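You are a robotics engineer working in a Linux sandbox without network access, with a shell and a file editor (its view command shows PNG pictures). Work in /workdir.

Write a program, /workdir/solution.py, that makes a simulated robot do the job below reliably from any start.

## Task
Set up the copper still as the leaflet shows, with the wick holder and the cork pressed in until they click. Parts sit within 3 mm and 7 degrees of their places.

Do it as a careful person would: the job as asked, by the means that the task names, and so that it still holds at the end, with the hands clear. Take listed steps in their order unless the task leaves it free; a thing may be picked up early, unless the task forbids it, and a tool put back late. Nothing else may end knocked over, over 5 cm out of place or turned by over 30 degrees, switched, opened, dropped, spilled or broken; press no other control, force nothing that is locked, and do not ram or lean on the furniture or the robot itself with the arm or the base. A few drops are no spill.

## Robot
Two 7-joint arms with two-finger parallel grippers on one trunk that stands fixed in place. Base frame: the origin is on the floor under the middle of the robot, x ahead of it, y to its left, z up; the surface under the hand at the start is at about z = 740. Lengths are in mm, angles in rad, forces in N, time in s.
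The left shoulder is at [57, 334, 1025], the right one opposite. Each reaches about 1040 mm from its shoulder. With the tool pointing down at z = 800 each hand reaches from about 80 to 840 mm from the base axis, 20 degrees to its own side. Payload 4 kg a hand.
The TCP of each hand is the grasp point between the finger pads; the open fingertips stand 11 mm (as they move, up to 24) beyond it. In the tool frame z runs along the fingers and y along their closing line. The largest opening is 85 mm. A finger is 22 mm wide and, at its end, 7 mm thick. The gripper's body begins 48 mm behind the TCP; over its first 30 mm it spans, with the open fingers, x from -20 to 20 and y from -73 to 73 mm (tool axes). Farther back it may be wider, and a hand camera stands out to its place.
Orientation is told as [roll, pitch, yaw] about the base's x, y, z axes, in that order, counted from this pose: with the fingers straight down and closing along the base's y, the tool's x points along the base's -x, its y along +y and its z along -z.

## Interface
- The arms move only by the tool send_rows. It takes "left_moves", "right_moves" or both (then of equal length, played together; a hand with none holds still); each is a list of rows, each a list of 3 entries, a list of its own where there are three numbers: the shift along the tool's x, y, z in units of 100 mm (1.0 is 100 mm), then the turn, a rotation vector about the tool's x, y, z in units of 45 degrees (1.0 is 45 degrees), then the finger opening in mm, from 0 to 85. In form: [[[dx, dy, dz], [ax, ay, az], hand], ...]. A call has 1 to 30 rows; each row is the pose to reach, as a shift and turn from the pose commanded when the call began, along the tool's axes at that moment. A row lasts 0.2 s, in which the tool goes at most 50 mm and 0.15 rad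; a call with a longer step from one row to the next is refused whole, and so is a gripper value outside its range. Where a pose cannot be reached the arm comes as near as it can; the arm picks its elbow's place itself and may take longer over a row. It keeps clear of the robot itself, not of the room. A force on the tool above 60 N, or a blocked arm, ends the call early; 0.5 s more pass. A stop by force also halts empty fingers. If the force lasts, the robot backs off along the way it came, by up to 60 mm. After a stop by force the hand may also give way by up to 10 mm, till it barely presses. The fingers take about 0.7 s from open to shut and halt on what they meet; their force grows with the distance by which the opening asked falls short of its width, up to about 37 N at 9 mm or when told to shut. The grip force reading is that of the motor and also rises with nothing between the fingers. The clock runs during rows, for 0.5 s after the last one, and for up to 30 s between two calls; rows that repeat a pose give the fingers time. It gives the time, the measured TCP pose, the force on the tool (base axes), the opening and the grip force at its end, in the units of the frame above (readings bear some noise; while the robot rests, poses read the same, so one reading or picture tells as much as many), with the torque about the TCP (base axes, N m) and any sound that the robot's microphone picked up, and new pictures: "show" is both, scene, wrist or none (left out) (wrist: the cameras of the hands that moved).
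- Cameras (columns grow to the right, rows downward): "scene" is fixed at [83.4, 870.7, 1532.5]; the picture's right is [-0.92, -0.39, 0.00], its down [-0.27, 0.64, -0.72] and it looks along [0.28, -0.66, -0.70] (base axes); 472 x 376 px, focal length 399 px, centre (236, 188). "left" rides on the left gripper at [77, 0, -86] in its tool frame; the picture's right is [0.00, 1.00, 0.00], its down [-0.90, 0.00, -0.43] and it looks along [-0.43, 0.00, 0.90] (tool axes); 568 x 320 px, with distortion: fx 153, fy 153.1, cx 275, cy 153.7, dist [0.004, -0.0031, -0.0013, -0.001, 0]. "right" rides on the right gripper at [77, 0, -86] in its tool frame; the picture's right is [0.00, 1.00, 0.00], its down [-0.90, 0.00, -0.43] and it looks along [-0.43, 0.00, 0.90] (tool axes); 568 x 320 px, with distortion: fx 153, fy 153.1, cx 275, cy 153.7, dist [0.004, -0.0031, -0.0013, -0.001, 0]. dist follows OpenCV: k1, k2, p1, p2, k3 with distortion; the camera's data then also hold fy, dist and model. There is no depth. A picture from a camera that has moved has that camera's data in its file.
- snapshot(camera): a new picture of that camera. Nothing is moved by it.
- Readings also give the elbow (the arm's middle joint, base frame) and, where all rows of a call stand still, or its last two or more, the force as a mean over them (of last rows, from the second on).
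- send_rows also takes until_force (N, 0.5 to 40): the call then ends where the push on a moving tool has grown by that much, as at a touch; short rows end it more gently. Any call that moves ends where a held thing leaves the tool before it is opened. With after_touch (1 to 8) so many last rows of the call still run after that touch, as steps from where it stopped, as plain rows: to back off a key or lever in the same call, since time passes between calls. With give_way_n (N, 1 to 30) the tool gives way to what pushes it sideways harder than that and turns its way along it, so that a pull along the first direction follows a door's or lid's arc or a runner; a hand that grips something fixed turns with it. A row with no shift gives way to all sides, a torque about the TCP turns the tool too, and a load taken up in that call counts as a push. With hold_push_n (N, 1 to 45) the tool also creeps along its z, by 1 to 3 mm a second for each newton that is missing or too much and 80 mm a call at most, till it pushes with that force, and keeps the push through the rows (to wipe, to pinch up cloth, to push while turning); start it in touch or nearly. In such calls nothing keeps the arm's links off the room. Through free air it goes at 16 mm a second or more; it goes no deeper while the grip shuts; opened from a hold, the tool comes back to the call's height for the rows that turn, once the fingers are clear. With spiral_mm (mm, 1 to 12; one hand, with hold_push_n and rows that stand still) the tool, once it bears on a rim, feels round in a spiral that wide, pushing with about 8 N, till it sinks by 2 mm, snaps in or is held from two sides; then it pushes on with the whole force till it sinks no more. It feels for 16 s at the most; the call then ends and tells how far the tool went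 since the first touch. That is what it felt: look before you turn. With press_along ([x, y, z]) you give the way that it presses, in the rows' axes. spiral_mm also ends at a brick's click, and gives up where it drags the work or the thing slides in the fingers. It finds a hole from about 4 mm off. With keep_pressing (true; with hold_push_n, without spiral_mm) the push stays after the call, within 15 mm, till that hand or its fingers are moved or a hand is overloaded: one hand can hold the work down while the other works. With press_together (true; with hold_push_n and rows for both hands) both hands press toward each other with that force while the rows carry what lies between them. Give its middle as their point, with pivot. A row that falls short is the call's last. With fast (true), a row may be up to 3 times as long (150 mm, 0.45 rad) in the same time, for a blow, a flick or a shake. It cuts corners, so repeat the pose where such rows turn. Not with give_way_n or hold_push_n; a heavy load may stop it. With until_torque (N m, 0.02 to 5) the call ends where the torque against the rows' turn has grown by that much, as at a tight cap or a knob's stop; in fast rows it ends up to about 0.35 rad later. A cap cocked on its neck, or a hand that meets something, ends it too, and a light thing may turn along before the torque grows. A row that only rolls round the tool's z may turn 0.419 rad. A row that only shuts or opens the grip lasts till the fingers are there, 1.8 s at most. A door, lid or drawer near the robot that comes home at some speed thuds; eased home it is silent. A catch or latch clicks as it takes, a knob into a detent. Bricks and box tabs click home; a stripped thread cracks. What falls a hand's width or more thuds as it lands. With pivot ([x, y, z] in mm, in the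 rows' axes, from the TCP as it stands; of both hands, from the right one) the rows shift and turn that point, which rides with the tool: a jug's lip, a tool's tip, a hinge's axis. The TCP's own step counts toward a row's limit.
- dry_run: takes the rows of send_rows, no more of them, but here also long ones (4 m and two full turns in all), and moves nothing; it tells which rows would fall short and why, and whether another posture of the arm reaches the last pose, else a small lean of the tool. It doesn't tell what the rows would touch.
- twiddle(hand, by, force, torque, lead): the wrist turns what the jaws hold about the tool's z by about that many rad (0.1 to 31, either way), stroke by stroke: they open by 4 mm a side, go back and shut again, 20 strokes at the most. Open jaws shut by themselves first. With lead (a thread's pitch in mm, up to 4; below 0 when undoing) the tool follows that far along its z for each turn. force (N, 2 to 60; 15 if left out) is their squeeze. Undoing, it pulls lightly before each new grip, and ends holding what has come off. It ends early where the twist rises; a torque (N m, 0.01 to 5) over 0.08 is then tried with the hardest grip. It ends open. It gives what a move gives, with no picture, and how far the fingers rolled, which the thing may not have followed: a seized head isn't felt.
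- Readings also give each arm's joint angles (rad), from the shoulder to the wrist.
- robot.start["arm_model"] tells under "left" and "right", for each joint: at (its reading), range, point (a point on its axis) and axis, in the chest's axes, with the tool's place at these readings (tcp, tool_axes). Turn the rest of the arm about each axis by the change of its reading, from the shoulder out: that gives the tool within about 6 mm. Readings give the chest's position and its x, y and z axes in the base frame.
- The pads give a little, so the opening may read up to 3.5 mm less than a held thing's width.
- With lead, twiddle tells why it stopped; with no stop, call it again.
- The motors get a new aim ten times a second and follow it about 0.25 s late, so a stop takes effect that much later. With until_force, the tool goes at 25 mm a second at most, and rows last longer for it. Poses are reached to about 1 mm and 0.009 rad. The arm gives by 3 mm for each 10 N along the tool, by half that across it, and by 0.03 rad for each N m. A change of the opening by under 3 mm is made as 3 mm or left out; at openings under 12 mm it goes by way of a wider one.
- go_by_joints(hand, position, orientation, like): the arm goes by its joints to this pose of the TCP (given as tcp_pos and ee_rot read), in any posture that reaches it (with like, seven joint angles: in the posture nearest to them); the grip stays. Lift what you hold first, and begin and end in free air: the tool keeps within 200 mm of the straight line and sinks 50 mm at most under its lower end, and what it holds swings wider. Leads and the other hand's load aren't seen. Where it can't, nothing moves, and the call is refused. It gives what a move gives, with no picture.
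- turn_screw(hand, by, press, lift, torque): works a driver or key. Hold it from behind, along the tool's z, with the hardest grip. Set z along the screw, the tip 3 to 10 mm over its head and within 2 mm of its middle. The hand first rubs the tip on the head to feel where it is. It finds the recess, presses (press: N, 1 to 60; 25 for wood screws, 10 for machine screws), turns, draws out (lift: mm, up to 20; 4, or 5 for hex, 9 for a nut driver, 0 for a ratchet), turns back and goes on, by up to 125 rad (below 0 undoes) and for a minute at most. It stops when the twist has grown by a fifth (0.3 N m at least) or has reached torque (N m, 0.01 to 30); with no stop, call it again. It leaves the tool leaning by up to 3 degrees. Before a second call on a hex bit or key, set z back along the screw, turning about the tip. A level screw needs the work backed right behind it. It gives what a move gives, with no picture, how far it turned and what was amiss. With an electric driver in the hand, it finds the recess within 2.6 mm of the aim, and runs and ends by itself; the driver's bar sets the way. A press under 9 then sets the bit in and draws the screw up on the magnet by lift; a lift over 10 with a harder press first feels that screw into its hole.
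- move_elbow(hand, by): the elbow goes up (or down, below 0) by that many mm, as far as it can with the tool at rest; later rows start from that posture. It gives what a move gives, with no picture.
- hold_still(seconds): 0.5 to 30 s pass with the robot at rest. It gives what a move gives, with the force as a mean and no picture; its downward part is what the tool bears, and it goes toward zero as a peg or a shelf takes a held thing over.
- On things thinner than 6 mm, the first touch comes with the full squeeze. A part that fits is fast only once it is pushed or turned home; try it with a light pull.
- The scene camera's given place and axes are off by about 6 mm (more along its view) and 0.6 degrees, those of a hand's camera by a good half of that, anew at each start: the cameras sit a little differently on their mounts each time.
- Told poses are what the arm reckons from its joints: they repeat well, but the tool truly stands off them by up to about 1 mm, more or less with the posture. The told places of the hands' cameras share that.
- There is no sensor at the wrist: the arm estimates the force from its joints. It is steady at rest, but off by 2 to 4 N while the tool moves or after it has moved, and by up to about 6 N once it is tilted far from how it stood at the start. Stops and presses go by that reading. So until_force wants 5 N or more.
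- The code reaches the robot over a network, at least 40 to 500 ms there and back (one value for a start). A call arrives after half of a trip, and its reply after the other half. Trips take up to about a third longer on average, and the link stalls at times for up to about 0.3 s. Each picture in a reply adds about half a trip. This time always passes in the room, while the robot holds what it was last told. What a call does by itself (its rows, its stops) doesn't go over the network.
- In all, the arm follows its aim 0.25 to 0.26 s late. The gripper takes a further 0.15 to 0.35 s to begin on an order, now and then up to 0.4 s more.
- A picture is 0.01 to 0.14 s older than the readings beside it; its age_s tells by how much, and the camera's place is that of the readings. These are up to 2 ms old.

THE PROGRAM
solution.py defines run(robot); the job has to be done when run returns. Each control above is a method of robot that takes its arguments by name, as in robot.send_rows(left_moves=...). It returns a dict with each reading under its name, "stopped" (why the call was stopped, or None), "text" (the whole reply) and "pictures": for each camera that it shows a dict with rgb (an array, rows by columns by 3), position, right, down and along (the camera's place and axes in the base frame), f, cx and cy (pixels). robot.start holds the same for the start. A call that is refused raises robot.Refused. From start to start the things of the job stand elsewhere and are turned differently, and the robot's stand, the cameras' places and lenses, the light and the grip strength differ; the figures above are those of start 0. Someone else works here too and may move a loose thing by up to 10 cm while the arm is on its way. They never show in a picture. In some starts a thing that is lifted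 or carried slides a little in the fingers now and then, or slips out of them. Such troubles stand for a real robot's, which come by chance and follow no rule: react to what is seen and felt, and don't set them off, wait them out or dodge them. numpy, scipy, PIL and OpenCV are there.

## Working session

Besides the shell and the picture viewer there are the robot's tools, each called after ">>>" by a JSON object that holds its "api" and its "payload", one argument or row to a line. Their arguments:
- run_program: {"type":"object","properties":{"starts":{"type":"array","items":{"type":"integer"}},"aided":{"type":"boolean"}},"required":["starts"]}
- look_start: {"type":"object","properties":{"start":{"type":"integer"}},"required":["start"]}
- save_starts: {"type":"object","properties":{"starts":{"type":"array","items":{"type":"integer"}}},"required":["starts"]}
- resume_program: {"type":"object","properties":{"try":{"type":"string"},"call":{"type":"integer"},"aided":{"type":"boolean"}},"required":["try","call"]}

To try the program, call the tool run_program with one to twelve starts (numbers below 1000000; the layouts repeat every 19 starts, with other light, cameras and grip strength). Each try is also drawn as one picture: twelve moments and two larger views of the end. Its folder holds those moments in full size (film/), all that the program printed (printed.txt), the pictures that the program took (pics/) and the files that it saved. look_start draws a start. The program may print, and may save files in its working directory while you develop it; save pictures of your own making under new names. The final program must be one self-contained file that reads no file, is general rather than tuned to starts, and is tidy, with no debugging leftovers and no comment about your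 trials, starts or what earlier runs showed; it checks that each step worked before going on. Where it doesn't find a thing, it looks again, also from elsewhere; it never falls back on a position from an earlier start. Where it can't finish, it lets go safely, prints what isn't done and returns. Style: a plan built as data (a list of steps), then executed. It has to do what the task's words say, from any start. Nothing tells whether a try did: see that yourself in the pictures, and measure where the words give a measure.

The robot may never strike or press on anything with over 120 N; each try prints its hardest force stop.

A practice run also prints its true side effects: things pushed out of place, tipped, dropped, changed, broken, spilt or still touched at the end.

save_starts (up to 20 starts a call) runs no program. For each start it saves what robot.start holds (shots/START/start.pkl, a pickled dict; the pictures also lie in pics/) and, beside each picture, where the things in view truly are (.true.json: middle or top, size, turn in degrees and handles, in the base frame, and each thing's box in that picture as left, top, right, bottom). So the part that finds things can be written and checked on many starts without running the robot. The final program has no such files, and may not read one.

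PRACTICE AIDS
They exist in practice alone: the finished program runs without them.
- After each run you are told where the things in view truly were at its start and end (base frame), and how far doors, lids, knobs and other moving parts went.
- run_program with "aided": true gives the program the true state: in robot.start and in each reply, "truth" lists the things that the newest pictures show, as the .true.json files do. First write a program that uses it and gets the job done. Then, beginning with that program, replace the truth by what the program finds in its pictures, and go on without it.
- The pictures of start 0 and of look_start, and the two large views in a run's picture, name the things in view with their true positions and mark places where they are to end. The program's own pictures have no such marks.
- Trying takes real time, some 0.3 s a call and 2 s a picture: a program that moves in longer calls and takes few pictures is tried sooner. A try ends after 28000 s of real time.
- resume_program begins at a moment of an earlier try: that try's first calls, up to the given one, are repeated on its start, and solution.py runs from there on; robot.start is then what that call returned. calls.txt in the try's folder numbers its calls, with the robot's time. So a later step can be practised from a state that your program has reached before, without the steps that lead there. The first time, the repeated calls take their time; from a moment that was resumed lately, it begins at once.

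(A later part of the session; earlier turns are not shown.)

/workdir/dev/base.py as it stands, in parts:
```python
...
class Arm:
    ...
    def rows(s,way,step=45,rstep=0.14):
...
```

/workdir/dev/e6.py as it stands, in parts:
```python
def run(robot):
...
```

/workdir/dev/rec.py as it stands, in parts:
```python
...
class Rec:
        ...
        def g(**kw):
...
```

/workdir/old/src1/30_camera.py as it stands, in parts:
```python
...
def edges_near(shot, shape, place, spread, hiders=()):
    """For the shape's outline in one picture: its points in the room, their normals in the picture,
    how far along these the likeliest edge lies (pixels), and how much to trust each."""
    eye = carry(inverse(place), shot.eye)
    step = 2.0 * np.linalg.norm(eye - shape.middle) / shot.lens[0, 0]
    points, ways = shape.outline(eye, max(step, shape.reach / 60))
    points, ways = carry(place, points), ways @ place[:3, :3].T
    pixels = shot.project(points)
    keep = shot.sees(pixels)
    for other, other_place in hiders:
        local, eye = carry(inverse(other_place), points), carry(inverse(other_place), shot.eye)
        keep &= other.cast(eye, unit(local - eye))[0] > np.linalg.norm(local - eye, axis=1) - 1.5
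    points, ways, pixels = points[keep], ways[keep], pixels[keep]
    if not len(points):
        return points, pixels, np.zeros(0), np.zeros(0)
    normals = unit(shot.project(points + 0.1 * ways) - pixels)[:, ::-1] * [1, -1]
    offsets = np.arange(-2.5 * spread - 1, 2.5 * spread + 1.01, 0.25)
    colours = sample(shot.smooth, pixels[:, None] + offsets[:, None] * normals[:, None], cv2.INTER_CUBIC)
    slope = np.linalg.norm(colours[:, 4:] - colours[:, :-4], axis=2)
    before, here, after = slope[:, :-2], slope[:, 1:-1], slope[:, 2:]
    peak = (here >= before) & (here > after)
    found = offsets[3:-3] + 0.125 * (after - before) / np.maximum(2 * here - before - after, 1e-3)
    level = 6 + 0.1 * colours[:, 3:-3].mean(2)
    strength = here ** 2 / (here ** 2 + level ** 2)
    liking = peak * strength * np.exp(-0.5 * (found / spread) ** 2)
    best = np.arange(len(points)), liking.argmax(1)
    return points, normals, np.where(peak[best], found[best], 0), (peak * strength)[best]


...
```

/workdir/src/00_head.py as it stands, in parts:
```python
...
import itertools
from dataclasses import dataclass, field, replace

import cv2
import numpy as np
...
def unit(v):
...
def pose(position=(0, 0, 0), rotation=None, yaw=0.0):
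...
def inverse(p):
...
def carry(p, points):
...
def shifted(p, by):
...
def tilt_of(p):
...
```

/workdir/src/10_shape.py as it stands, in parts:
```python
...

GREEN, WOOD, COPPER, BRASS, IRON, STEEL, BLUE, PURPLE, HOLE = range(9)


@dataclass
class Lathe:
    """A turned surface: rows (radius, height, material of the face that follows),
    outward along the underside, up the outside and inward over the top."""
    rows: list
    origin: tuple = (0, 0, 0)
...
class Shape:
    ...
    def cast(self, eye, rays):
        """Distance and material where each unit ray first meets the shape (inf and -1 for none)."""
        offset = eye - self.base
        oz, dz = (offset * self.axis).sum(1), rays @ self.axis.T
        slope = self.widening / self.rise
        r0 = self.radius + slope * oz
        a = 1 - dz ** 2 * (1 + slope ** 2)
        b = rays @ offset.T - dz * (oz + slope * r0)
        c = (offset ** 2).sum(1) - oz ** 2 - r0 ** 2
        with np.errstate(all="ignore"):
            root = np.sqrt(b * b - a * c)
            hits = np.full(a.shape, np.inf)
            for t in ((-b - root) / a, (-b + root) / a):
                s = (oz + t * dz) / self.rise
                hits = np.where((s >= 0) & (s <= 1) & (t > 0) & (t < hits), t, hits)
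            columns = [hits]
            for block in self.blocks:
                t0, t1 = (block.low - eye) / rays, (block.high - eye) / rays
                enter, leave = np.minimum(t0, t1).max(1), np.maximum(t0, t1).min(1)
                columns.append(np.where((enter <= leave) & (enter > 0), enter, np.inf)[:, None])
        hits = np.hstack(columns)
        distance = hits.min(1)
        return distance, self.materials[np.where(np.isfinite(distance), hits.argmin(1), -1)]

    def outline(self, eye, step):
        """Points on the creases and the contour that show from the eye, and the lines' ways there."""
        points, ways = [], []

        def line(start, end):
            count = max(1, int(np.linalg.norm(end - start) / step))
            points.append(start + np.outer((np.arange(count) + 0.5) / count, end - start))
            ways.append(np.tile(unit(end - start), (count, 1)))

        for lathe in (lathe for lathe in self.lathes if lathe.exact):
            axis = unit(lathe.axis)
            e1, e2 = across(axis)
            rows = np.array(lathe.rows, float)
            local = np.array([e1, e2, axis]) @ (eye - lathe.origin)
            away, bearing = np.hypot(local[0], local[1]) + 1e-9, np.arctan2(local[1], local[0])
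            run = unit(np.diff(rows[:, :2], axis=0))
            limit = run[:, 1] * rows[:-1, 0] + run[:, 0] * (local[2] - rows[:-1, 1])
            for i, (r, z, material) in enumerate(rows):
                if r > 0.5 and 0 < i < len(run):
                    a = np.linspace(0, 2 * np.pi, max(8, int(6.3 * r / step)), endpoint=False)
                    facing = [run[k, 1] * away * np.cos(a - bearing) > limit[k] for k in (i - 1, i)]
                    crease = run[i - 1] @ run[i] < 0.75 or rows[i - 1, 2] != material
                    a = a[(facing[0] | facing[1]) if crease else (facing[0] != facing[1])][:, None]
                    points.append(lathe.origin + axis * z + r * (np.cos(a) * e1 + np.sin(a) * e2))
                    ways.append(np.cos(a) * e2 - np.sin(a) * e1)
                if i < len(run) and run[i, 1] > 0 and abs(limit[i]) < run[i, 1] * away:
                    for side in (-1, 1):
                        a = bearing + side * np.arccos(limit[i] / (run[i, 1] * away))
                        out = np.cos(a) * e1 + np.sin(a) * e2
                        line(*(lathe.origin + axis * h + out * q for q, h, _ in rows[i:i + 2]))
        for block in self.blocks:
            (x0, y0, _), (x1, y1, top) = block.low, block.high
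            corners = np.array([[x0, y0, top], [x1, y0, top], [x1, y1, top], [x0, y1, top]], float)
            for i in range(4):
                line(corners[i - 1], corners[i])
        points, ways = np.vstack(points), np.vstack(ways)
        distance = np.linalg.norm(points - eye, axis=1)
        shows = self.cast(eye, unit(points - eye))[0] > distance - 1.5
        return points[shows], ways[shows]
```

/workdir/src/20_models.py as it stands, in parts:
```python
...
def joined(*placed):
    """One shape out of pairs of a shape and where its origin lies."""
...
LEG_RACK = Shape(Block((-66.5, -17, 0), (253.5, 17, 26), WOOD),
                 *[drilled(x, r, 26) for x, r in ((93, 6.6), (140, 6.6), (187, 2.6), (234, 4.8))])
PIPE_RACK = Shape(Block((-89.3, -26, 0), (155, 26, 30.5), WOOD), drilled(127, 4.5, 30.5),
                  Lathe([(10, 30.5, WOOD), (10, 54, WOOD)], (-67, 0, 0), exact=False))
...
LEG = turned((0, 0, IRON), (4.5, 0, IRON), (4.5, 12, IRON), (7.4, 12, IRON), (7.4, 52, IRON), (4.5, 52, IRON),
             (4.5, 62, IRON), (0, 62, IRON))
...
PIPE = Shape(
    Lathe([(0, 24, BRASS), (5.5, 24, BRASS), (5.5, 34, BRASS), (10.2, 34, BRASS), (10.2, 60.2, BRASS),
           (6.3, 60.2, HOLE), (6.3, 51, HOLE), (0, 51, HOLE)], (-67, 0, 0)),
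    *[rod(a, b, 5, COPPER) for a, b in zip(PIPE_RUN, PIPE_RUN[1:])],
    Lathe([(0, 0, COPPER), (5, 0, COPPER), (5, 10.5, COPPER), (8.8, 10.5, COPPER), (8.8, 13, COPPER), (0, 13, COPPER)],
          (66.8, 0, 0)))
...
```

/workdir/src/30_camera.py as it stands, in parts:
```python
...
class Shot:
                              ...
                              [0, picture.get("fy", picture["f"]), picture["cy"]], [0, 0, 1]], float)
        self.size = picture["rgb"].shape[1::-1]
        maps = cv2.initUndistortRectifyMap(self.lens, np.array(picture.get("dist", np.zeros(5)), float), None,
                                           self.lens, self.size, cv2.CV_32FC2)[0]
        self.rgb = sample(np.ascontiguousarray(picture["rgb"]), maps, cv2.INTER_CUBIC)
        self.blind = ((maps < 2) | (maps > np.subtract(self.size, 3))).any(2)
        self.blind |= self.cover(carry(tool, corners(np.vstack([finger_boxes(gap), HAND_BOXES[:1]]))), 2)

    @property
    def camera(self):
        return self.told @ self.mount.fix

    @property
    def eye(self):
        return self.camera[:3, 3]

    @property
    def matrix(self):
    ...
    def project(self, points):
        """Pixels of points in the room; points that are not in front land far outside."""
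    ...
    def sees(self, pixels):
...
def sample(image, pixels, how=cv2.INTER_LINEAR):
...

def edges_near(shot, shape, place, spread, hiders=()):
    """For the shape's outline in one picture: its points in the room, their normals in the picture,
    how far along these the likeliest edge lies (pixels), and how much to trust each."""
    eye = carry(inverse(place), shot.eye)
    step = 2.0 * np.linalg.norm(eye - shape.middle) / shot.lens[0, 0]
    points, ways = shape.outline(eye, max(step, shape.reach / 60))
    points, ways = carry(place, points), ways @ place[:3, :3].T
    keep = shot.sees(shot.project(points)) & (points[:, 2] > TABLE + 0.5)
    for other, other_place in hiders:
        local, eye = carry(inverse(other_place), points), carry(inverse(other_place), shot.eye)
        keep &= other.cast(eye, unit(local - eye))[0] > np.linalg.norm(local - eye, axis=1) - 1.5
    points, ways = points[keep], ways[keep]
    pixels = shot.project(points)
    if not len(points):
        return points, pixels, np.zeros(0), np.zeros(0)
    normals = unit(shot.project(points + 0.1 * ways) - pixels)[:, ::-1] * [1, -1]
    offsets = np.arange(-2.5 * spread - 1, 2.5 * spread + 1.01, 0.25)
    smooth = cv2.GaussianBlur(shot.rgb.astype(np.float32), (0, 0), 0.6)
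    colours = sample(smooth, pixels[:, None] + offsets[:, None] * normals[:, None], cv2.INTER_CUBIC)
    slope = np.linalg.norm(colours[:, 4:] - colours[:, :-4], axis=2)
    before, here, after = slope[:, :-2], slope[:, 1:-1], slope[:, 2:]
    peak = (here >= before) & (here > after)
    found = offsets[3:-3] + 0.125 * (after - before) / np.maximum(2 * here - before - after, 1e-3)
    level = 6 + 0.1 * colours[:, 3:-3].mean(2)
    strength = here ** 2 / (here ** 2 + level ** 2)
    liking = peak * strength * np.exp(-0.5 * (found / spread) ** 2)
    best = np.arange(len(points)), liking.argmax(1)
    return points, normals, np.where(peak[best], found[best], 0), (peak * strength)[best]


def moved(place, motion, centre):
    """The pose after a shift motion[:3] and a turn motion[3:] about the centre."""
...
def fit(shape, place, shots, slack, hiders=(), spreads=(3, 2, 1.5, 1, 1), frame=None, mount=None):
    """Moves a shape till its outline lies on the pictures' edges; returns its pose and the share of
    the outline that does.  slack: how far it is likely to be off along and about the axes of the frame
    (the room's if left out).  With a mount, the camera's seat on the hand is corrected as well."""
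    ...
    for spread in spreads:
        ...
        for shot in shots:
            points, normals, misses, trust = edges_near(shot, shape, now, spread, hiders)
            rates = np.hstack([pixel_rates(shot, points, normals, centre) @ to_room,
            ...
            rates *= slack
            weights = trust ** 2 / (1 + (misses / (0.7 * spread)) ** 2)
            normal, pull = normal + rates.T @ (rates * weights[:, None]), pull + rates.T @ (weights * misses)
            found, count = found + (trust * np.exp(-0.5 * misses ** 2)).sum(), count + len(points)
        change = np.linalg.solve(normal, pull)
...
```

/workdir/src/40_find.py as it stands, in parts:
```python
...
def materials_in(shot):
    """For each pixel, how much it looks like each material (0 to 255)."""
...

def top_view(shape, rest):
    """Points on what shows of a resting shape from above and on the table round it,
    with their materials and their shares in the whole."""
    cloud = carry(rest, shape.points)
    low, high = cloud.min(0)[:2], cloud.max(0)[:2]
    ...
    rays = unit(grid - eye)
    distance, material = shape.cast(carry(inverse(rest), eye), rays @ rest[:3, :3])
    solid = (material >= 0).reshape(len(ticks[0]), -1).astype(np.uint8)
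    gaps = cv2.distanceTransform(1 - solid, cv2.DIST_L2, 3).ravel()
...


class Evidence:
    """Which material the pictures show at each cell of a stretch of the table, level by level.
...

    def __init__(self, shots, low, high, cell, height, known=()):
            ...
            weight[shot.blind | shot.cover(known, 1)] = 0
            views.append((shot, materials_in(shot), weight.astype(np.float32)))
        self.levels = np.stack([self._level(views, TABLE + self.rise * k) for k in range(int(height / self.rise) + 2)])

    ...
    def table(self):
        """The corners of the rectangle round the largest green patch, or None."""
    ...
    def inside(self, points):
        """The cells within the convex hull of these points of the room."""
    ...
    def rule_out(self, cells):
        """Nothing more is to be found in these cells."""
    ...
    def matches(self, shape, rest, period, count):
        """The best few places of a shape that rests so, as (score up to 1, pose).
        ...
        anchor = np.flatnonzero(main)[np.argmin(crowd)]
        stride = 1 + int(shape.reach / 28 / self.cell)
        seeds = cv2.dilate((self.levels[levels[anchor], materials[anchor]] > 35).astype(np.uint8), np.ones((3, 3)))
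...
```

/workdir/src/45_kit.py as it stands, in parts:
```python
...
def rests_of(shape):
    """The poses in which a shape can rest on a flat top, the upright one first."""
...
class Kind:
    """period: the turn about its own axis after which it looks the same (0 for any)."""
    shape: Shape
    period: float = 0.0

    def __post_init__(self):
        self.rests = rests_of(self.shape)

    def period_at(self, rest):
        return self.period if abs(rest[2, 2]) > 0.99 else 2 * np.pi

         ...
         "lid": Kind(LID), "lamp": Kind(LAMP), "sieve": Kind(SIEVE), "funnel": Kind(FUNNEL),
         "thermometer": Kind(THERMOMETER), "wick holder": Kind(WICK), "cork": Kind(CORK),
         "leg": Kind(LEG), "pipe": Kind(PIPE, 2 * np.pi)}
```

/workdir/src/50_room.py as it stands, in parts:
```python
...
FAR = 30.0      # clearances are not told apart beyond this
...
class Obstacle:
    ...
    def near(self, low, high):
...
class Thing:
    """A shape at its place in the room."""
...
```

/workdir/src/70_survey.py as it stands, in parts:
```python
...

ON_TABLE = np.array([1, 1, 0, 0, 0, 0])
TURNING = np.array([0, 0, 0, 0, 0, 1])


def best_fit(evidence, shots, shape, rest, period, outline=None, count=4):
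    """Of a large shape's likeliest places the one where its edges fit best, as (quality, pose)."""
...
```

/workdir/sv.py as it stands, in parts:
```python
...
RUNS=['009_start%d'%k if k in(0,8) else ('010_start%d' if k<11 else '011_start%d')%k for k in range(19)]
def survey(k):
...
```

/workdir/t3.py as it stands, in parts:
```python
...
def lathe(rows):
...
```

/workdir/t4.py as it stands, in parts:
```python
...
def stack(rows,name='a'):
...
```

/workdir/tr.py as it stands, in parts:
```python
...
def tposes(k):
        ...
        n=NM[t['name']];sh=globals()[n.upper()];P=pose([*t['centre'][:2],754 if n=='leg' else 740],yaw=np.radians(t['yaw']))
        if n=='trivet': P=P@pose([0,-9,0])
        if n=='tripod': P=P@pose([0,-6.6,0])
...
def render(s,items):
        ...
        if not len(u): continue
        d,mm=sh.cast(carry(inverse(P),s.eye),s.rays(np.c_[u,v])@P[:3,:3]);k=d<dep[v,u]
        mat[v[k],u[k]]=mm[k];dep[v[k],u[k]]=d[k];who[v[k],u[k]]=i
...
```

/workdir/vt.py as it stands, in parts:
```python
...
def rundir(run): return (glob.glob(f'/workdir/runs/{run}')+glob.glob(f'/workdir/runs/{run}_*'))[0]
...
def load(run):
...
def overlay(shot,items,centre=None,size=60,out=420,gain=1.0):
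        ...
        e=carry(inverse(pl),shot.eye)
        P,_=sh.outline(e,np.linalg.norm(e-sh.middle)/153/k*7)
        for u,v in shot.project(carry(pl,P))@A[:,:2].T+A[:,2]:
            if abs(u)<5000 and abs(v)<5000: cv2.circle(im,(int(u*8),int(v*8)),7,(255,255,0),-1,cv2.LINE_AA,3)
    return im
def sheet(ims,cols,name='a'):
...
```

```bash
cd /workdir && python3 - <<'E'
p='src/30_camera.py';s=open(p).read()
s=s.replace('''    @property
    def camera(self):''','''    @cached_property
    def materials(self):
        return materials_in(self)

    @cached_property
    def smooth(self):
        return cv2.GaussianBlur(self.rgb.astype(np.float32), (0, 0), 0.6)

    @property
    def camera(self):''')
s=s.replace('''    smooth = cv2.GaussianBlur(shot.rgb.astype(np.float32), (0, 0), 0.6)
    colours = sample(smooth,''','''    colours = sample(shot.smooth,''')
s=s.replace('''    for other, other_place in hiders:
        local, eye = carry(inverse(other_place), points), carry(inverse(other_place), shot.eye)
        keep &= other.cast(eye, unit(local - eye))[0] > np.linalg.norm(local - eye, axis=1) - 1.5
''','''    keep &= ~hidden(points, shot.eye, hiders)
''')
s=s.replace('''def edges_near(''','''def hidden(points, eye, things):
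    """Which points lie behind one of these things."""
    distances, rays = np.linalg.norm(points - eye, axis=1), unit(points - eye)
    behind = np.zeros(len(points), bool)
    for thing in things:
        close = np.linalg.norm(np.cross(rays, thing.middle - eye), axis=1) < thing.shape.reach
        if close.any():
            met = thing.shape.cast(carry(inverse(thing.pose), eye), rays[close] @ thing.pose[:3, :3])[0]
            behind[close] |= met < distances[close] - 1.5
    return behind


def edges_near(''')
open(p,'w').write(s)
p='src/00_head.py';s=open(p).read()
s=s.replace("from dataclasses import dataclass, field, replace\n","from dataclasses import dataclass, field, replace\nfrom functools import cached_property, lru_cache\n")
open(p,'w').write(s)
p='src/40_find.py';s=open(p).read()
s=s.replace("views.append((shot, materials_in(shot), weight","views.append((shot, shot.materials, weight")
s=s.replace('''class Evidence:''','''def slide(shape, place, shots, span, hiders=()):
    """Shifts a shape over the table, by the span at most, to where the pictures' colours suit it best.
    Returns how well they do (up to 1) and the pose."""
    ticks = np.linspace(-span, span, 11 if span else 1)
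    shifts = np.stack(np.meshgrid(ticks, ticks, [0.0]), -1).reshape(-1, 1, 3)
    sums, weights = np.zeros((2, len(shifts))), np.full((2, len(shifts)), 1e-6)
    for shot in shots:
        flat = shot.project(carry(place, shape.points[::5]))
        low, high = np.clip([flat.min(0), flat.max(0)], -100, 700)
        step = max(np.sqrt(np.prod(high - low + 1)) / 19, 0.5)
        grid = np.stack(np.meshgrid(*[np.arange(a - 3 * step, b + 3.5 * step, step) for a, b in zip(low, high)]), -1)
        rays = shot.rays(grid.reshape(-1, 2))
        distance, material = shape.cast(carry(inverse(place), shot.eye), rays @ place[:3, :3])
        solid = material >= 0
        gaps = cv2.distanceTransform((~solid).reshape(grid.shape[:2]).astype(np.uint8), cv2.DIST_L2, 3).ravel()
        points = shot.eye + rays * np.where(solid, distance, np.linalg.norm(carry(place, shape.middle) - shot.eye))[:, None]
        clear = ~hidden(np.where(solid[:, None], points, shot.eye + 2000 * rays), shot.eye, hiders)
        for k, chosen in enumerate((solid & clear, ~solid & clear & (gaps < 3))):
            pixels = shot.project(points[chosen] + shifts)
            seen = shot.sees(pixels)
            u, v = np.moveaxis(np.round(pixels).astype(int) * seen[..., None], -1, 0)
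            green = shot.materials[v, u, GREEN] / 255
            suits = green if k else 0.5 * (1 - green + shot.materials[v, u, material[chosen]] / 255)
            sums[k], weights[k] = sums[k] + (suits * seen).sum(1), weights[k] + seen.sum(1)
    scores = (sums / (weights + 10)).sum(0) - 1
    return scores.max(), shifted(place, shifts[scores.argmax(), 0])


def best_views(shots, point, count):
    """The few pictures that show a point from nearest and most steeply."""
    return sorted((shot for shot in shots if shot.sees(shot.project(point))),
                  key=lambda shot: np.sum((point - shot.eye) ** 2) ** 1.5 / (shot.eye[2] - point[2]) ** 2)[:count]


class Evidence:''')
open(p,'w').write(s)
E
cat > src/65_search.py <<'E'


# ---------------------------------------------------------------- telling the parts apart

ON_TABLE = np.array([1, 1, 0, 0, 0, 0])
TURNING = np.array([0, 0, 0, 0, 0, 1])


def home_in(shape, place, shots, period, hiders):
    """From a rough place of a resting shape to the true one; returns its quality (up to 1) and pose."""
    shots = best_views(shots, carry(place, shape.middle), 4)
    _, place = slide(shape, place, shots, 6 + shape.reach / 4, hiders)
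    if period:
        centre = carry(place, shape.points.mean(0))
        place = max((slide(shape, moved(place, TURNING * yaw * min(0.3, 12 / shape.reach), centre), shots, 5, hiders)
                     for yaw in (-1, -0.5, 0, 0.5, 1)), key=lambda pair: pair[0])[1]
    place, support = fit(shape, place, shots, 4 * ON_TABLE + 0.15 * TURNING * bool(period), hiders, (2.5, 2, 1.5, 1, 1))
    return (support + slide(shape, place, shots, 0, hiders)[0]) / 2, place, support


def overlap(one, other):
    """Whether two things would be well inside each other."""
    if not one.body.near(other.body.low + FAR, other.body.high - FAR):
        return False
    small, large = sorted((one, other), key=lambda thing: thing.shape.reach)
    hull = cv2.convexHull(np.ascontiguousarray(large.body.points[:, :2]))
    return cv2.pointPolygonTest(hull, tuple(map(float, small.middle[:2])), True) > -2


def identify(evidence, shots, wanted, known, least=0.33):
    """Finds the wanted parts (name: kind) one by one, the surest first, and returns them as things."""
    found, guesses = [], {}
    while len(found) < len(wanted):
        for name, kind in wanted.items():
            if name not in guesses:
                rough = sorted(((score + 0.15 * (rest is kind.rests[0]), kind.period_at(rest), place) for rest in kind.rests
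                                for score, place in evidence.matches(kind.shape, rest, kind.period_at(rest), 3)
                                if score > 0.25), key=lambda guess: -guess[0])
                fine = [home_in(kind.shape, place, shots, period, known + found) for _, period, place in rough[:7]]
                guesses[name] = [(q, Thing(name, kind.shape, place), su) for q, place, su in fine]
                guesses[name] = [g for g in guesses[name] if not any(overlap(g[1], other) for other in known + found)]
        quality, thing, su = max((guess for name in guesses for guess in guesses[name]), default=(0, None, 0),
                             key=lambda guess: guess[0])
        if quality < least:
            break
        found.append(thing)
        thing.q = (quality, su, sorted([(round(g[0], 2), g[1].name) for n in guesses for g in guesses[n] if overlap(g[1], thing) and (g[1].name != thing.name or g[1].pose[:3, 2] @ thing.pose[:3, 2] < 0.9)])[-1:])  # DEV
        evidence.rule_out(evidence.inside(thing.body.points))
        guesses = {name: rest for name, rest in guesses.items() if not any(overlap(g[1], thing) for g in rest)}
        guesses.update({thing.name: [] for thing in found})
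    return found
E
python3 - <<'E'
p='/workdir/src/70_survey.py';s=open(p).read()
s=s.replace('''ON_TABLE = np.array([1, 1, 0, 0, 0, 0])
TURNING = np.array([0, 0, 0, 0, 0, 1])


''','')
open(p,'w').write(s)
p='/workdir/src/40_find.py';s=open(p).read()
s=s.replace('''def top_view(shape, rest):
    """Points on what shows of a resting shape from above and on the table round it,
    with their materials and their shares in the whole."""
''','''@lru_cache(maxsize=None)
def top_view(shape, rest):
    """Points on what shows of a resting shape from above and on the table round it,
    with their materials and their shares in the whole."""
    rest = np.reshape(rest, (4, 4))
''').replace("top_view(shape, rest)\n        levels","top_view(shape, tuple(rest.ravel()))\n        levels")
open(p,'w').write(s)
p='/workdir/tr.py';s=open(p).read()
s=s.replace("if n=='trivet': P=P@pose([0,-9,0])","if n=='trivet': P=P@pose([0,-8.4,0])")
open(p,'w').write(s)
E
cat > t10.py <<'E'
from sv import *
from tr import tposes
LEG_AT=[(x,0,14) for x in(-47,0,47)];PIPE_AT=(0,0,20)
FULL={'leg rack':joined((LEG_RACK,(0,0,0)),*[(LEG,a) for a in LEG_AT]),'pipe rack':joined((PIPE_RACK,(0,0,0)),(PIPE,PIPE_AT))}
for k in map(int,sys.argv[1:]):
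    S,room,log=survey(k);t=time.time();S=[s for s in S if s.tag in('cal','scan')]
    ev=Evidence(S,room.table.min(0),room.table.max(0),2.5,100,[th.body.points for th in room.things.values()])
    ev.rule_out(~ev.inside(room.table.mean(0)+(room.table-room.table.mean(0))*.97))
    for th in room.things.values(): ev.rule_out(ev.inside(th.body.points))
    known=list(room.things.values());txt=[]
    for n,sh in FULL.items():
        c=[home_in(sh,moved(p,TURNING*f,carry(p,sh.middle)),S,1,known) for sc,p in ev.matches(sh,np.eye(4),np.pi,2) for f in(0,np.pi)]
        c.sort(key=lambda x:-x[0]);txt.append(f'{n} {c[0][0]:.2f}/{c[1][0]:.2f}');th=Thing(n,sh,c[0][1]);known.append(th);ev.rule_out(ev.inside(th.body.points))
    F=identify(ev,S,{n:kd for n,kd in KINDS.items() if n not in('leg','pipe')},known)
    T={n:p for n,sh,p in tposes(k)}
    for th in F:
        d=np.linalg.norm(th.middle[:2]-carry(T[th.name],th.shape.middle)[:2]) if th.name in T else 0
        txt.append(f"{th.name[:4]} {th.q[0]:.2f}"+(f"/{th.q[2][0][0]}{th.q[2][0][1][:3]}" if th.q[2] and th.q[2][0][0]>th.q[0]-.12 else '')+(f" t{np.degrees(tilt_of(th.pose)):.0f}" if tilt_of(th.pose)>.1 else '')+(f" D{d:.0f}" if d>3 and th.name not in('trivet','tripod') or d>20 else ''))
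    print(k,round(time.time()-t),'s',len(F),', '.join(txt),flush=True)
    pickle.dump({th.name:th.pose for th in known+F},open(rundir(RUNS[k])+'/parts.pkl','wb'))
E
(timeout 570 python3 t10.py 0 1 2 > o1.txt 2>&1 & timeout 570 python3 t10.py 5 11 16 > o2.txt 2>&1; wait); cat o1.txt o2.txt
```

```text
0 83 s 16 leg rack 0.59/0.55, pipe rack 0.60/0.54, funn 0.70, lid 0.65, lamp 0.62, bask 0.62, ther 0.60, boil 0.58, dome 0.58, siev 0.55, can 0.55, trip 0.54, triv 0.51/0.46tri, colu 0.49, coil 0.52 t90, flas 0.39, cork 0.39, wick 0.36/0.33wic t90
1 80 s 14 leg rack 0.58/0.47, pipe rack 0.59/0.56, siev 0.59/0.48sie, funn 0.55 D142, lamp 0.53, bask 0.53, boil 0.51, lid 0.51/0.44lid, dome 0.50, colu 0.49, triv 0.47/0.44tri, trip 0.46, coil 0.44/0.32coi t90, flas 0.39, ther 0.35/0.29the, wick 0.34/0.33wic t90
2 84 s 15 leg rack 0.64/0.45, pipe rack 0.60/0.59, siev 0.63, lamp 0.59, lid 0.59, bask 0.59, funn 0.56, trip 0.55, flas 0.55, boil 0.55, dome 0.52, triv 0.48/0.43tri, colu 0.48 D3, coil 0.43 t90, can 0.45, wick 0.39/0.38wic t90, ther 0.36
5 89 s 15 leg rack 0.59/0.47, pipe rack 0.66/0.66, lid 0.63/0.53lid, siev 0.62 D3, funn 0.67, lamp 0.62, bask 0.61, flas 0.59, dome 0.57, can 0.57, boil 0.56, colu 0.52, triv 0.51/0.45tri, trip 0.51, wick 0.50 t90, coil 0.45 t90, cork 0.35/0.26cor
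11 83 s 15 leg rack 0.60/0.52, pipe rack 0.67/0.64, siev 0.70, bask 0.61, flas 0.60, lid 0.60, trip 0.59, boil 0.59, lamp 0.57, dome 0.57, can 0.57, coil 0.53 t90, triv 0.52/0.49tri, colu 0.52, funn 0.52 D369, ther 0.41, wick 0.41/0.32wic t90
16 86 s 14 leg rack 0.57/0.54, pipe rack 0.48/0.48, siev 0.62, lamp 0.56, lid 0.55, bask 0.55, boil 0.52, dome 0.50, funn 0.49 D4, colu 0.49, triv 0.47/0.44tri, trip 0.46, flas 0.46/0.34fla, coil 0.45 t90, wick 0.41/0.38wic t90, can 0.37
```

```bash
cd /workdir && cat > t11.py <<'E'
from sv import *
ims=[]
for k,n,xy in [(0,'cork',None),(0,'thermometer',None),(0,'wick holder',None),(0,'funnel',None),(5,'cork',None),(1,'funnel',(369,-192)),(1,'thermometer',None),(1,'can',(796,-300)),(2,'thermometer',None),(5,'thermometer',(385,-410))]:
    S,room,log=survey(k);P=pickle.load(open(rundir(RUNS[k])+'/parts.pkl','rb'));sh=KINDS[n].shape
    pl=P[n] if xy is None else pose((*xy,740))
    for s in best_views(S,carry(pl,sh.middle),3): ims.append(overlay(s,[(sh,pl)],size=60 if n!='can' else 120,out=240))
sheet(ims,6)
E
python3 t11.py; timeout 500 python3 -m cProfile -s cumtime t10.py 1 | head -40
```

```text
1 67 s 14 leg rack 0.58/0.47, pipe rack 0.59/0.56, siev 0.59/0.48sie, funn 0.55 D142, lamp 0.53, bask 0.53, boil 0.51, lid 0.51/0.44lid, dome 0.50, colu 0.49, triv 0.47/0.44tri, trip 0.46, coil 0.44/0.32coi t90, flas 0.39, ther 0.35/0.29the, wick 0.34/0.33wic t90
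         14084114 function calls (14059963 primitive calls) in 68.660 seconds

   Ordered by: cumulative time

   ncalls  tottime  percall  cumtime  percall filename:lineno(function)
    528/1    0.008    0.000   68.662   68.662 {built-in method builtins.exec}
        1    0.002    0.002   68.661   68.661 t10.py:1(<module>)
        1    0.004    0.004   57.685   57.685 65_search.py:30(identify)
      211    0.011    0.000   30.545    0.145 65_search.py:9(home_in)
      101    4.715    0.047   30.336    0.300 40_find.py:146(matches)
251056/245148    0.114    0.000   29.653    0.000 {built-in method builtins.sorted}
      316    0.005    0.000   29.284    0.093 65_search.py:36(<genexpr>)
     2424   24.310    0.010   24.310    0.010 {method 'take' of 'numpy.ndarray' objects}
      912    4.344    0.005   16.847    0.018 40_find.py:59(slide)
      211    0.234    0.001   13.366    0.063 30_camera.py:129(fit)
     4205    1.022    0.000   11.019    0.003 30_camera.py:89(edges_near)
80109/78149    0.028    0.000   10.633    0.000 {built-in method builtins.max}
      588    0.013    0.000   10.607    0.018 65_search.py:15(<genexpr>)
        1    0.067    0.067    6.252    6.252 40_find.py:97(__init__)
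     7847    0.584    0.000    5.972    0.001 30_camera.py:77(hidden)
     4205    1.626    0.000    5.258    0.001 10_shape.py:88(outline)
    63461    3.776    0.000    4.658    0.000 30_camera.py:47(project)
       18    1.094    0.061    3.947    0.219 40_find.py:108(_level)
    16427    2.649    0.000    3.665    0.000 10_shape.py:64(cast)
    75288    1.145    0.000    3.513    0.000 numeric.py:1556(cross)
     1008    2.725    0.003    2.725    0.003 {warpPerspective}
   342563    2.531    0.000    2.531    0.000 {method 'reduce' of 'numpy.ufunc' objects}
   250641    0.654    0.000    2.446    0.000 numeric.py:1482(moveaxis)
    17397    1.635    0.000    2.409    0.000 30_camera.py:56(sees)
   180108    0.761    0.000    2.021    0.000 _linalg.py:2623(norm)
       71    0.005    0.000    1.875    0.026 __init__.py:1(<module>)
       56    0.001    0.000    1.834    0.033 functools.py:1009(__get__)
       28    0.001    0.000    1.804    0.064 30_camera.py:27(materials)
       28    1.303    0.047    1.803    0.064 40_find.py:18(materials_in)
     8410    0.249    0.000    1.553    0.000 30_camera.py:122(pixel_rates)
   518975    0.988    0.000    1.537    0.000 numeric.py:1420(normalize_axis_tuple)
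    26990    0.281    0.000    1.045    0.000 10_shape.py:92(line)
    66299    0.339    0.000    1.024    0.000 00_head.py:21(unit)
     4161    0.012    0.000    0.970    0.000 30_camera.py:71(sample)
```

View /workdir/v/a.png

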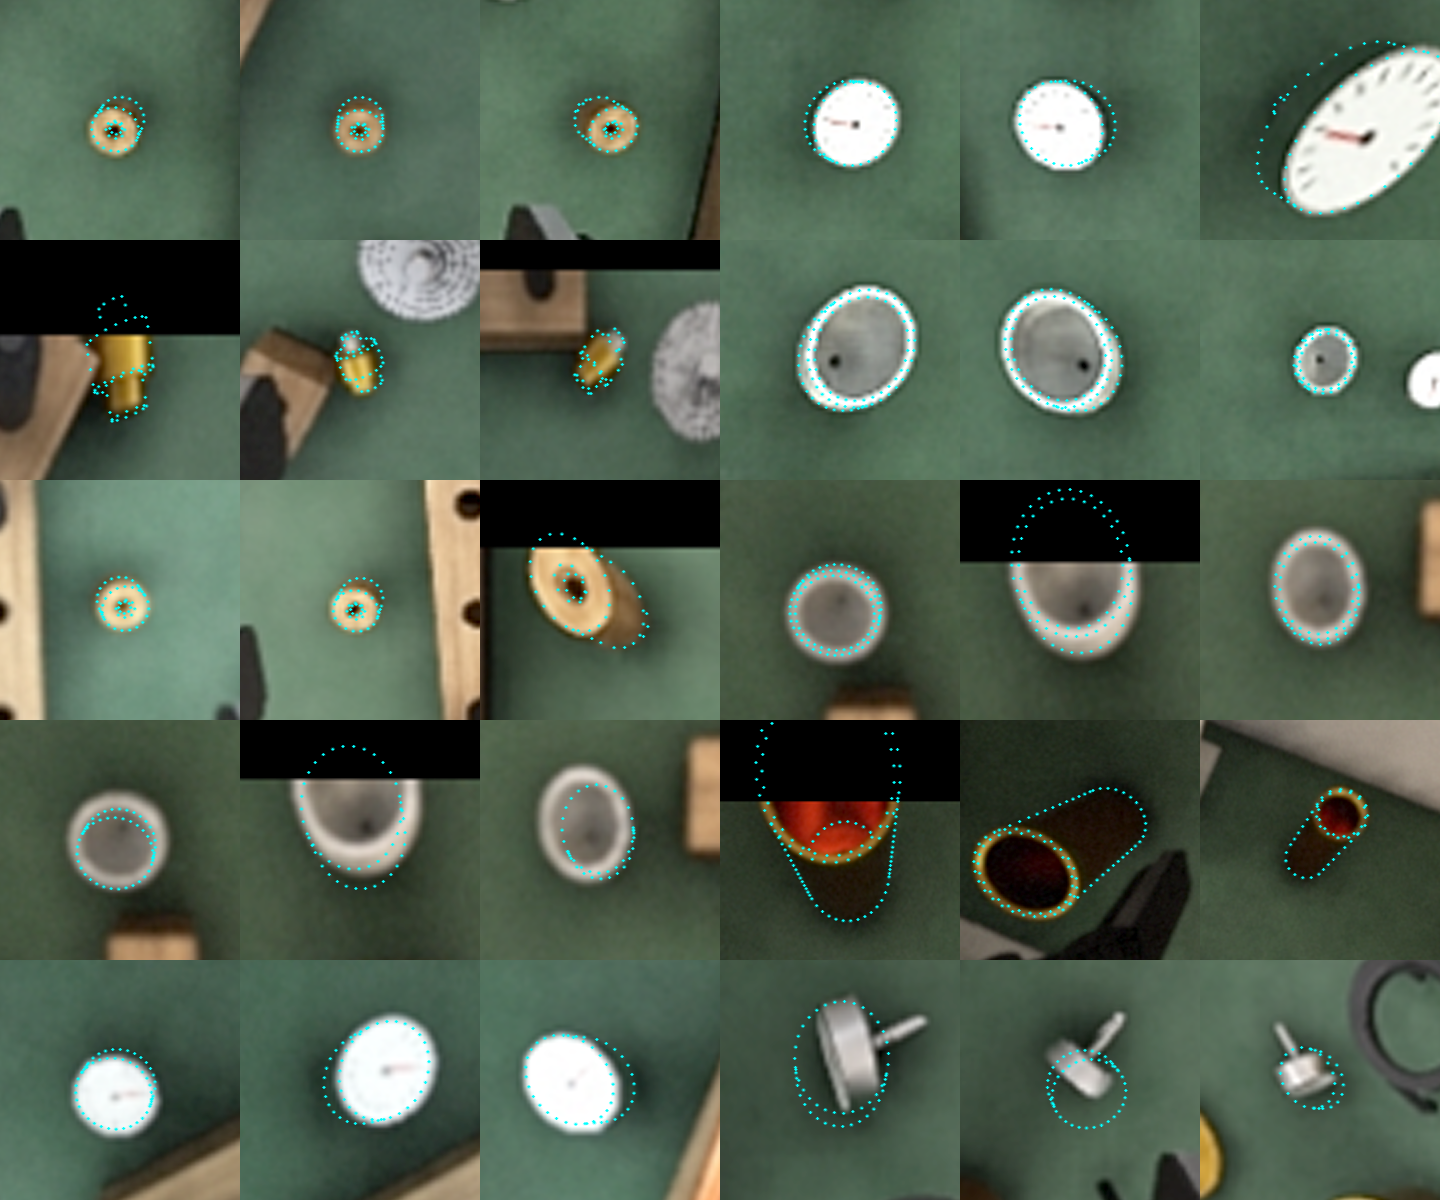

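```bash
cd /workdir && python3 - <<'E'
p='src/10_shape.py';s=open(p).read()
s=s.replace('''GREEN, WOOD, COPPER, BRASS, IRON, STEEL, BLUE, PURPLE, HOLE = range(9)
''','''GREEN, WOOD, COPPER, BRASS, IRON, STEEL, BLUE, PURPLE, HOLE = range(9)
SHINY = (COPPER, BRASS, STEEL)


def mirrors_table(rays, normals, up):
    """Where a shiny face with these normals shows the table rather than its own colour."""
    return (rays - 2 * (rays * normals).sum(-1, keepdims=True) * normals) @ up < -0.05
''')
s=s.replace('''        """Distance and material where each unit ray first meets the shape (inf and -1 for none)."""''','''        """Distance to and number of the face that each unit ray meets first (inf and -1 for none)."""''')
s=s.replace('''        return distance, self.materials[np.where(np.isfinite(distance), hits.argmin(1), -1)]
''','''        return distance, np.where(np.isfinite(distance), hits.argmin(1), -1)

    def normals(self, points, faces):
        """The outward normals at points on turned faces."""
        faces = np.clip(faces, 0, len(self.base) - 1)
        offsets, axes = points - self.base[faces], self.axis[faces]
        outward = unit(offsets - axes * (offsets * axes).sum(1, keepdims=True))
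        return unit(outward * self.rise[faces, None] - axes * self.widening[faces, None])
''')
s=s.replace('''    def outline(self, eye, step):
        """Points on the creases and the contour that show from the eye, and the lines' ways there."""
        points, ways = [], []

        def line(start, end):
            count = max(1, int(np.linalg.norm(end - start) / step))
            points.append(start + np.outer((np.arange(count) + 0.5) / count, end - start))
            ways.append(np.tile(unit(end - start), (count, 1)))
''','''    def outline(self, eye, up, step):
        """Points on the creases and the contour that face the eye, the lines' ways there,
        and how plainly they show (up to 1)."""
        points, ways, plain = [], [], []

        def line(start, end, how_plain=1.0):
            count = max(1, int(np.linalg.norm(end - start) / step))
            points.append(start + np.outer((np.arange(count) + 0.5) / count, end - start))
            ways.append(np.tile(unit(end - start), (count, 1)))
            plain.append(np.full(count, how_plain))
''')
s=s.replace('''                    a = a[(facing[0] | facing[1]) if crease else (facing[0] != facing[1])][:, None]
                    points.append(lathe.origin + axis * z + r * (np.cos(a) * e1 + np.sin(a) * e2))
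                    ways.append(np.cos(a) * e2 - np.sin(a) * e1)
''','''                    shows = (facing[0] | facing[1]) if crease else (facing[0] != facing[1])
                    out = np.outer(np.cos(a[shows]), e1) + np.outer(np.sin(a[shows]), e2)
                    points.append(lathe.origin + axis * z + r * out)
                    ways.append(np.outer(np.cos(a[shows]), e2) - np.outer(np.sin(a[shows]), e1))
                    rays, bright = unit(points[-1] - eye), False
                    for k, seen in zip((i - 1, i), facing):
                        normals = out * run[k, 1] - axis * run[k, 0]
                        dim = mirrors_table(rays, normals, up) if rows[k, 2] in SHINY else normals @ up < 0.2
                        bright = bright | (seen[shows] & ~dim)
                    plain.append(np.where(bright, 1.0, 0.25))
''')
s=s.replace('''line(*(lathe.origin + axis * h + out * q for q, h, _ in rows[i:i + 2]))''','''line(*(lathe.origin + axis * h + out * q for q, h, _ in rows[i:i + 2]),
                             0.6 if material in SHINY else 1.0)''')
s=s.replace('''        points, ways = np.vstack(points), np.vstack(ways)
''','''        points, ways, plain = np.vstack(points), np.vstack(ways), np.concatenate(plain)
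''').replace("return points[shows], ways[shows]","return points[shows], ways[shows], plain[shows]")
open(p,'w').write(s)

p='src/30_camera.py';s=open(p).read()
s=s.replace('''    how far along these the likeliest edge lies (pixels), and how much to trust each."""''','''    how far along these the likeliest edge lies (pixels), how strong it is, and how plain it should be."""''')
s=s.replace("points, ways = shape.outline(eye, max(","points, ways, plain = shape.outline(eye, place[2, :3], max(")
s=s.replace("points, ways = points[keep], ways[keep]","points, ways, plain = points[keep], ways[keep], plain[keep]")
s=s.replace("return points, pixels, np.zeros(0), np.zeros(0)","return points, pixels, plain, plain, plain")
s=s.replace("(peak * strength)[best]\n","(peak * strength)[best], plain\n")
s=s.replace("points, normals, misses, trust = edges_near","points, normals, misses, trust, plain = edges_near")
s=s.replace("weights = trust ** 2 / (1","weights = (trust * plain) ** 2 / (1")
s=s.replace("found, count = found + (trust * np.exp(-0.5 * misses ** 2)).sum(), count + len(points)","found, count = found + (trust * np.exp(-0.5 * misses ** 2)) @ plain ** 2, count + plain @ plain")
open(p,'w').write(s)

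p='src/40_find.py';s=open(p).read()
s=s.replace('''    distance, material = shape.cast(carry(inverse(rest), eye), rays @ rest[:3, :3])
''','''    distance, faces = shape.cast(carry(inverse(rest), eye), rays @ rest[:3, :3])
    material = shape.materials[faces]
''')
s=s.replace('''        distance, material = shape.cast(carry(inverse(place), shot.eye), rays @ place[:3, :3])
        solid = material >= 0
''','''        distance, faces = shape.cast(carry(inverse(place), shot.eye), rays @ place[:3, :3])
        solid, material = faces >= 0, shape.materials[faces]
''')
s=s.replace('''        for k, chosen in enumerate((solid & clear, ~solid & clear & (gaps < 3))):
''','''        dim = np.isin(material, SHINY) & mirrors_table(
            rays @ place[:3, :3], shape.normals(carry(inverse(place), points), faces), place[2, :3])
        material[dim & (material == COPPER)] = HOLE
        clear &= ~dim | (material == HOLE)
        for k, chosen in enumerate((solid & clear, ~solid & clear & (gaps < 3))):
''')
s=s.replace('''def best_views(shots, point, count):
    """The few pictures that show a point from nearest and most steeply."""
    return sorted((shot for shot in shots if shot.sees(shot.project(point))),
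                  key=lambda shot: np.sum((point - shot.eye) ** 2) ** 1.5 / (shot.eye[2] - point[2]) ** 2)[:count]
''','''def best_views(shots, cloud, count):
    """The few pictures that show a cloud of points best: whole, from near and steeply."""
    def worth(shot):
        way = shot.eye - cloud.mean(0)
        return shot.sees(shot.project(cloud[::7])).mean() ** 3 * way[2] ** 2 / np.linalg.norm(way) ** 3
    return sorted(shots, key=worth)[::-1][:count]
''')
s=s.replace("stride = 1 + int(shape.reach / 28 / self.cell)","stride = 1 + int(shape.reach / 15 / self.cell)")
open(p,'w').write(s)

p='src/65_search.py';s=open(p).read()
s=s.replace("best_views(shots, carry(place, shape.middle), 4)","best_views(shots, carry(place, shape.points), 3)")
s=s.replace("def identify(evidence, shots, wanted, known, least=0.33):","def identify(evidence, shots, wanted, known, any_rest, least=0.33):")
s=s.replace("for rest in kind.rests\n","for rest in (kind.rests if any_rest else kind.usual)\n")
s=s.replace("rough[:7]","rough[:8 if any_rest else 4]")
open(p,'w').write(s)
p='src/45_kit.py';s=open(p).read()
s=s.replace('''    period: float = 0.0

    def __post_init__(self):
        self.rests = rests_of(self.shape)
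''','''    period: float = 0.0
    topples: bool = False

    def __post_init__(self):
        self.rests = rests_of(self.shape)
        self.usual = self.rests[:1 + self.topples]
''')
for n in ('COIL','FUNNEL','THERMOMETER','WICK','CORK'): s=s.replace(f'Kind({n})',f'Kind({n}, topples=True)')
open(p,'w').write(s)
p='vt.py';s=open(p).read()
s=s.replace("P,_=sh.outline(e,np","P,_,w=sh.outline(e,pl[2,:3],np").replace("for u,v in shot.project(carry(pl,P))@A[:,:2].T+A[:,2]:","for (u,v),q in zip(shot.project(carry(pl,P))@A[:,:2].T+A[:,2],w):").replace("7,(255,255,0),-1","7,(255,255,0) if q>.5 else (255,0,255),-1")
open(p,'w').write(s)
p='tr.py';s=open(p).read()
s=s.replace("k=d<dep[v,u]","mm=sh.materials[mm];k=d<dep[v,u]")
open(p,'w').write(s)
E
sed -i "s/not in('leg','pipe')},known)/not in('leg','pipe')},known,False)/" t10.py
(timeout 570 python3 t10.py 0 1 2 > o1.txt 2>&1 & timeout 570 python3 t10.py 5 11 16 > o2.txt 2>&1; wait); cat o1.txt o2.txt
```

```text
0 15 s 16 leg rack 0.58/0.43, pipe rack 0.60/0.59, ther 0.70, lid 0.68, dome 0.68, funn 0.68, lamp 0.65, boil 0.64, bask 0.64, can 0.59, trip 0.58, siev 0.55, triv 0.51, cork 0.45, wick 0.44/0.33wic t90, colu 0.43, flas 0.41, coil 0.33 t90 D4
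1 17 s 15 leg rack 0.56/0.43, pipe rack 0.61/0.61, siev 0.63, funn 0.64 D142, dome 0.58, lamp 0.56, lid 0.55, boil 0.53, bask 0.51, coil 0.47 t90, triv 0.47, colu 0.45, can 0.44, wick 0.44 t90, ther 0.41/0.31the, trip 0.40, flas 0.40
2 18 s 16 leg rack 0.64/0.42, pipe rack 0.62/0.57, dome 0.64, siev 0.63, lid 0.63, lamp 0.62, funn 0.62 D344, boil 0.60, bask 0.59, flas 0.57, trip 0.55, triv 0.48, coil 0.45 t90, can 0.45, colu 0.44 D3, wick 0.42/0.38wic t90, ther 0.40/0.33the, cork 0.34/0.23cor
5 16 s 15 leg rack 0.65/0.61, pipe rack 0.67/0.66, funn 0.72, lid 0.66, siev 0.66, dome 0.66, lamp 0.65, flas 0.62, boil 0.61, bask 0.60, wick 0.56 t90, can 0.55, coil 0.53 t90, triv 0.52, trip 0.50, colu 0.49, cork 0.39/0.28cor
11 16 s 15 leg rack 0.61/0.48, pipe rack 0.70/0.70, siev 0.69, dome 0.67, funn 0.65 D369, boil 0.64, lid 0.63, lamp 0.61, flas 0.61, bask 0.60, trip 0.60, coil 0.58 t90, triv 0.52, can 0.51, wick 0.51/0.39wic t90, colu 0.47, ther 0.42/0.33the
16 21 s 15 leg rack 0.58/0.46, pipe rack 0.51/0.40, siev 0.64, lamp 0.60, dome 0.58, boil 0.56, bask 0.55, lid 0.54, funn 0.53 D4, wick 0.48 t90, triv 0.47, colu 0.47, flas 0.46, coil 0.44 t90, can 0.41, trip 0.38, cork 0.34/0.25cor
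```

```bash
cd /workdir && cat > t11.py <<'E'
from sv import *
ims=[]
for k,n,m in [(1,'thermometer','funnel'),(2,'thermometer','funnel'),(11,'thermometer','funnel'),(16,'funnel','funnel'),(16,'cork','cork'),(2,'cork','cork'),(0,'coil','coil'),(0,'flask','flask')]:
    S,room,log=survey(k);P=pickle.load(open(rundir(RUNS[k])+'/parts.pkl','rb'));sh=KINDS[n].shape
    q,pl,su=home_in(sh,P[m],S,n=='coil',[]);print(k,n,round(q,2),round(su,2),pl[:3,3])
    for s in best_views(S,carry(pl,sh.points),3): ims.append(overlay(s,[(sh,pl)],size=50 if n!='coil' else 120,out=260))
sheet(ims,6)
E
python3 t11.py
```

```text
1 thermometer 0.48 0.75 [ 364.07 -334.48  740.  ]
2 thermometer 0.44 0.67 [ 702.11 -197.41  740.  ]
11 thermometer 0.66 0.9 [287.03 242.72 740.  ]
16 funnel 0.52 0.66 [ 385.86 -217.64  740.  ]
16 cork 0.21 0.42 [ 437.4  -285.11  740.  ]
2 cork 0.33 0.77 [311.54 100.09 740.  ]
0 coil 0.35 0.44 [ 325.21 -251.3   760.5 ]
0 flask 0.39 0.71 [216.45 223.64 740.  ]
```

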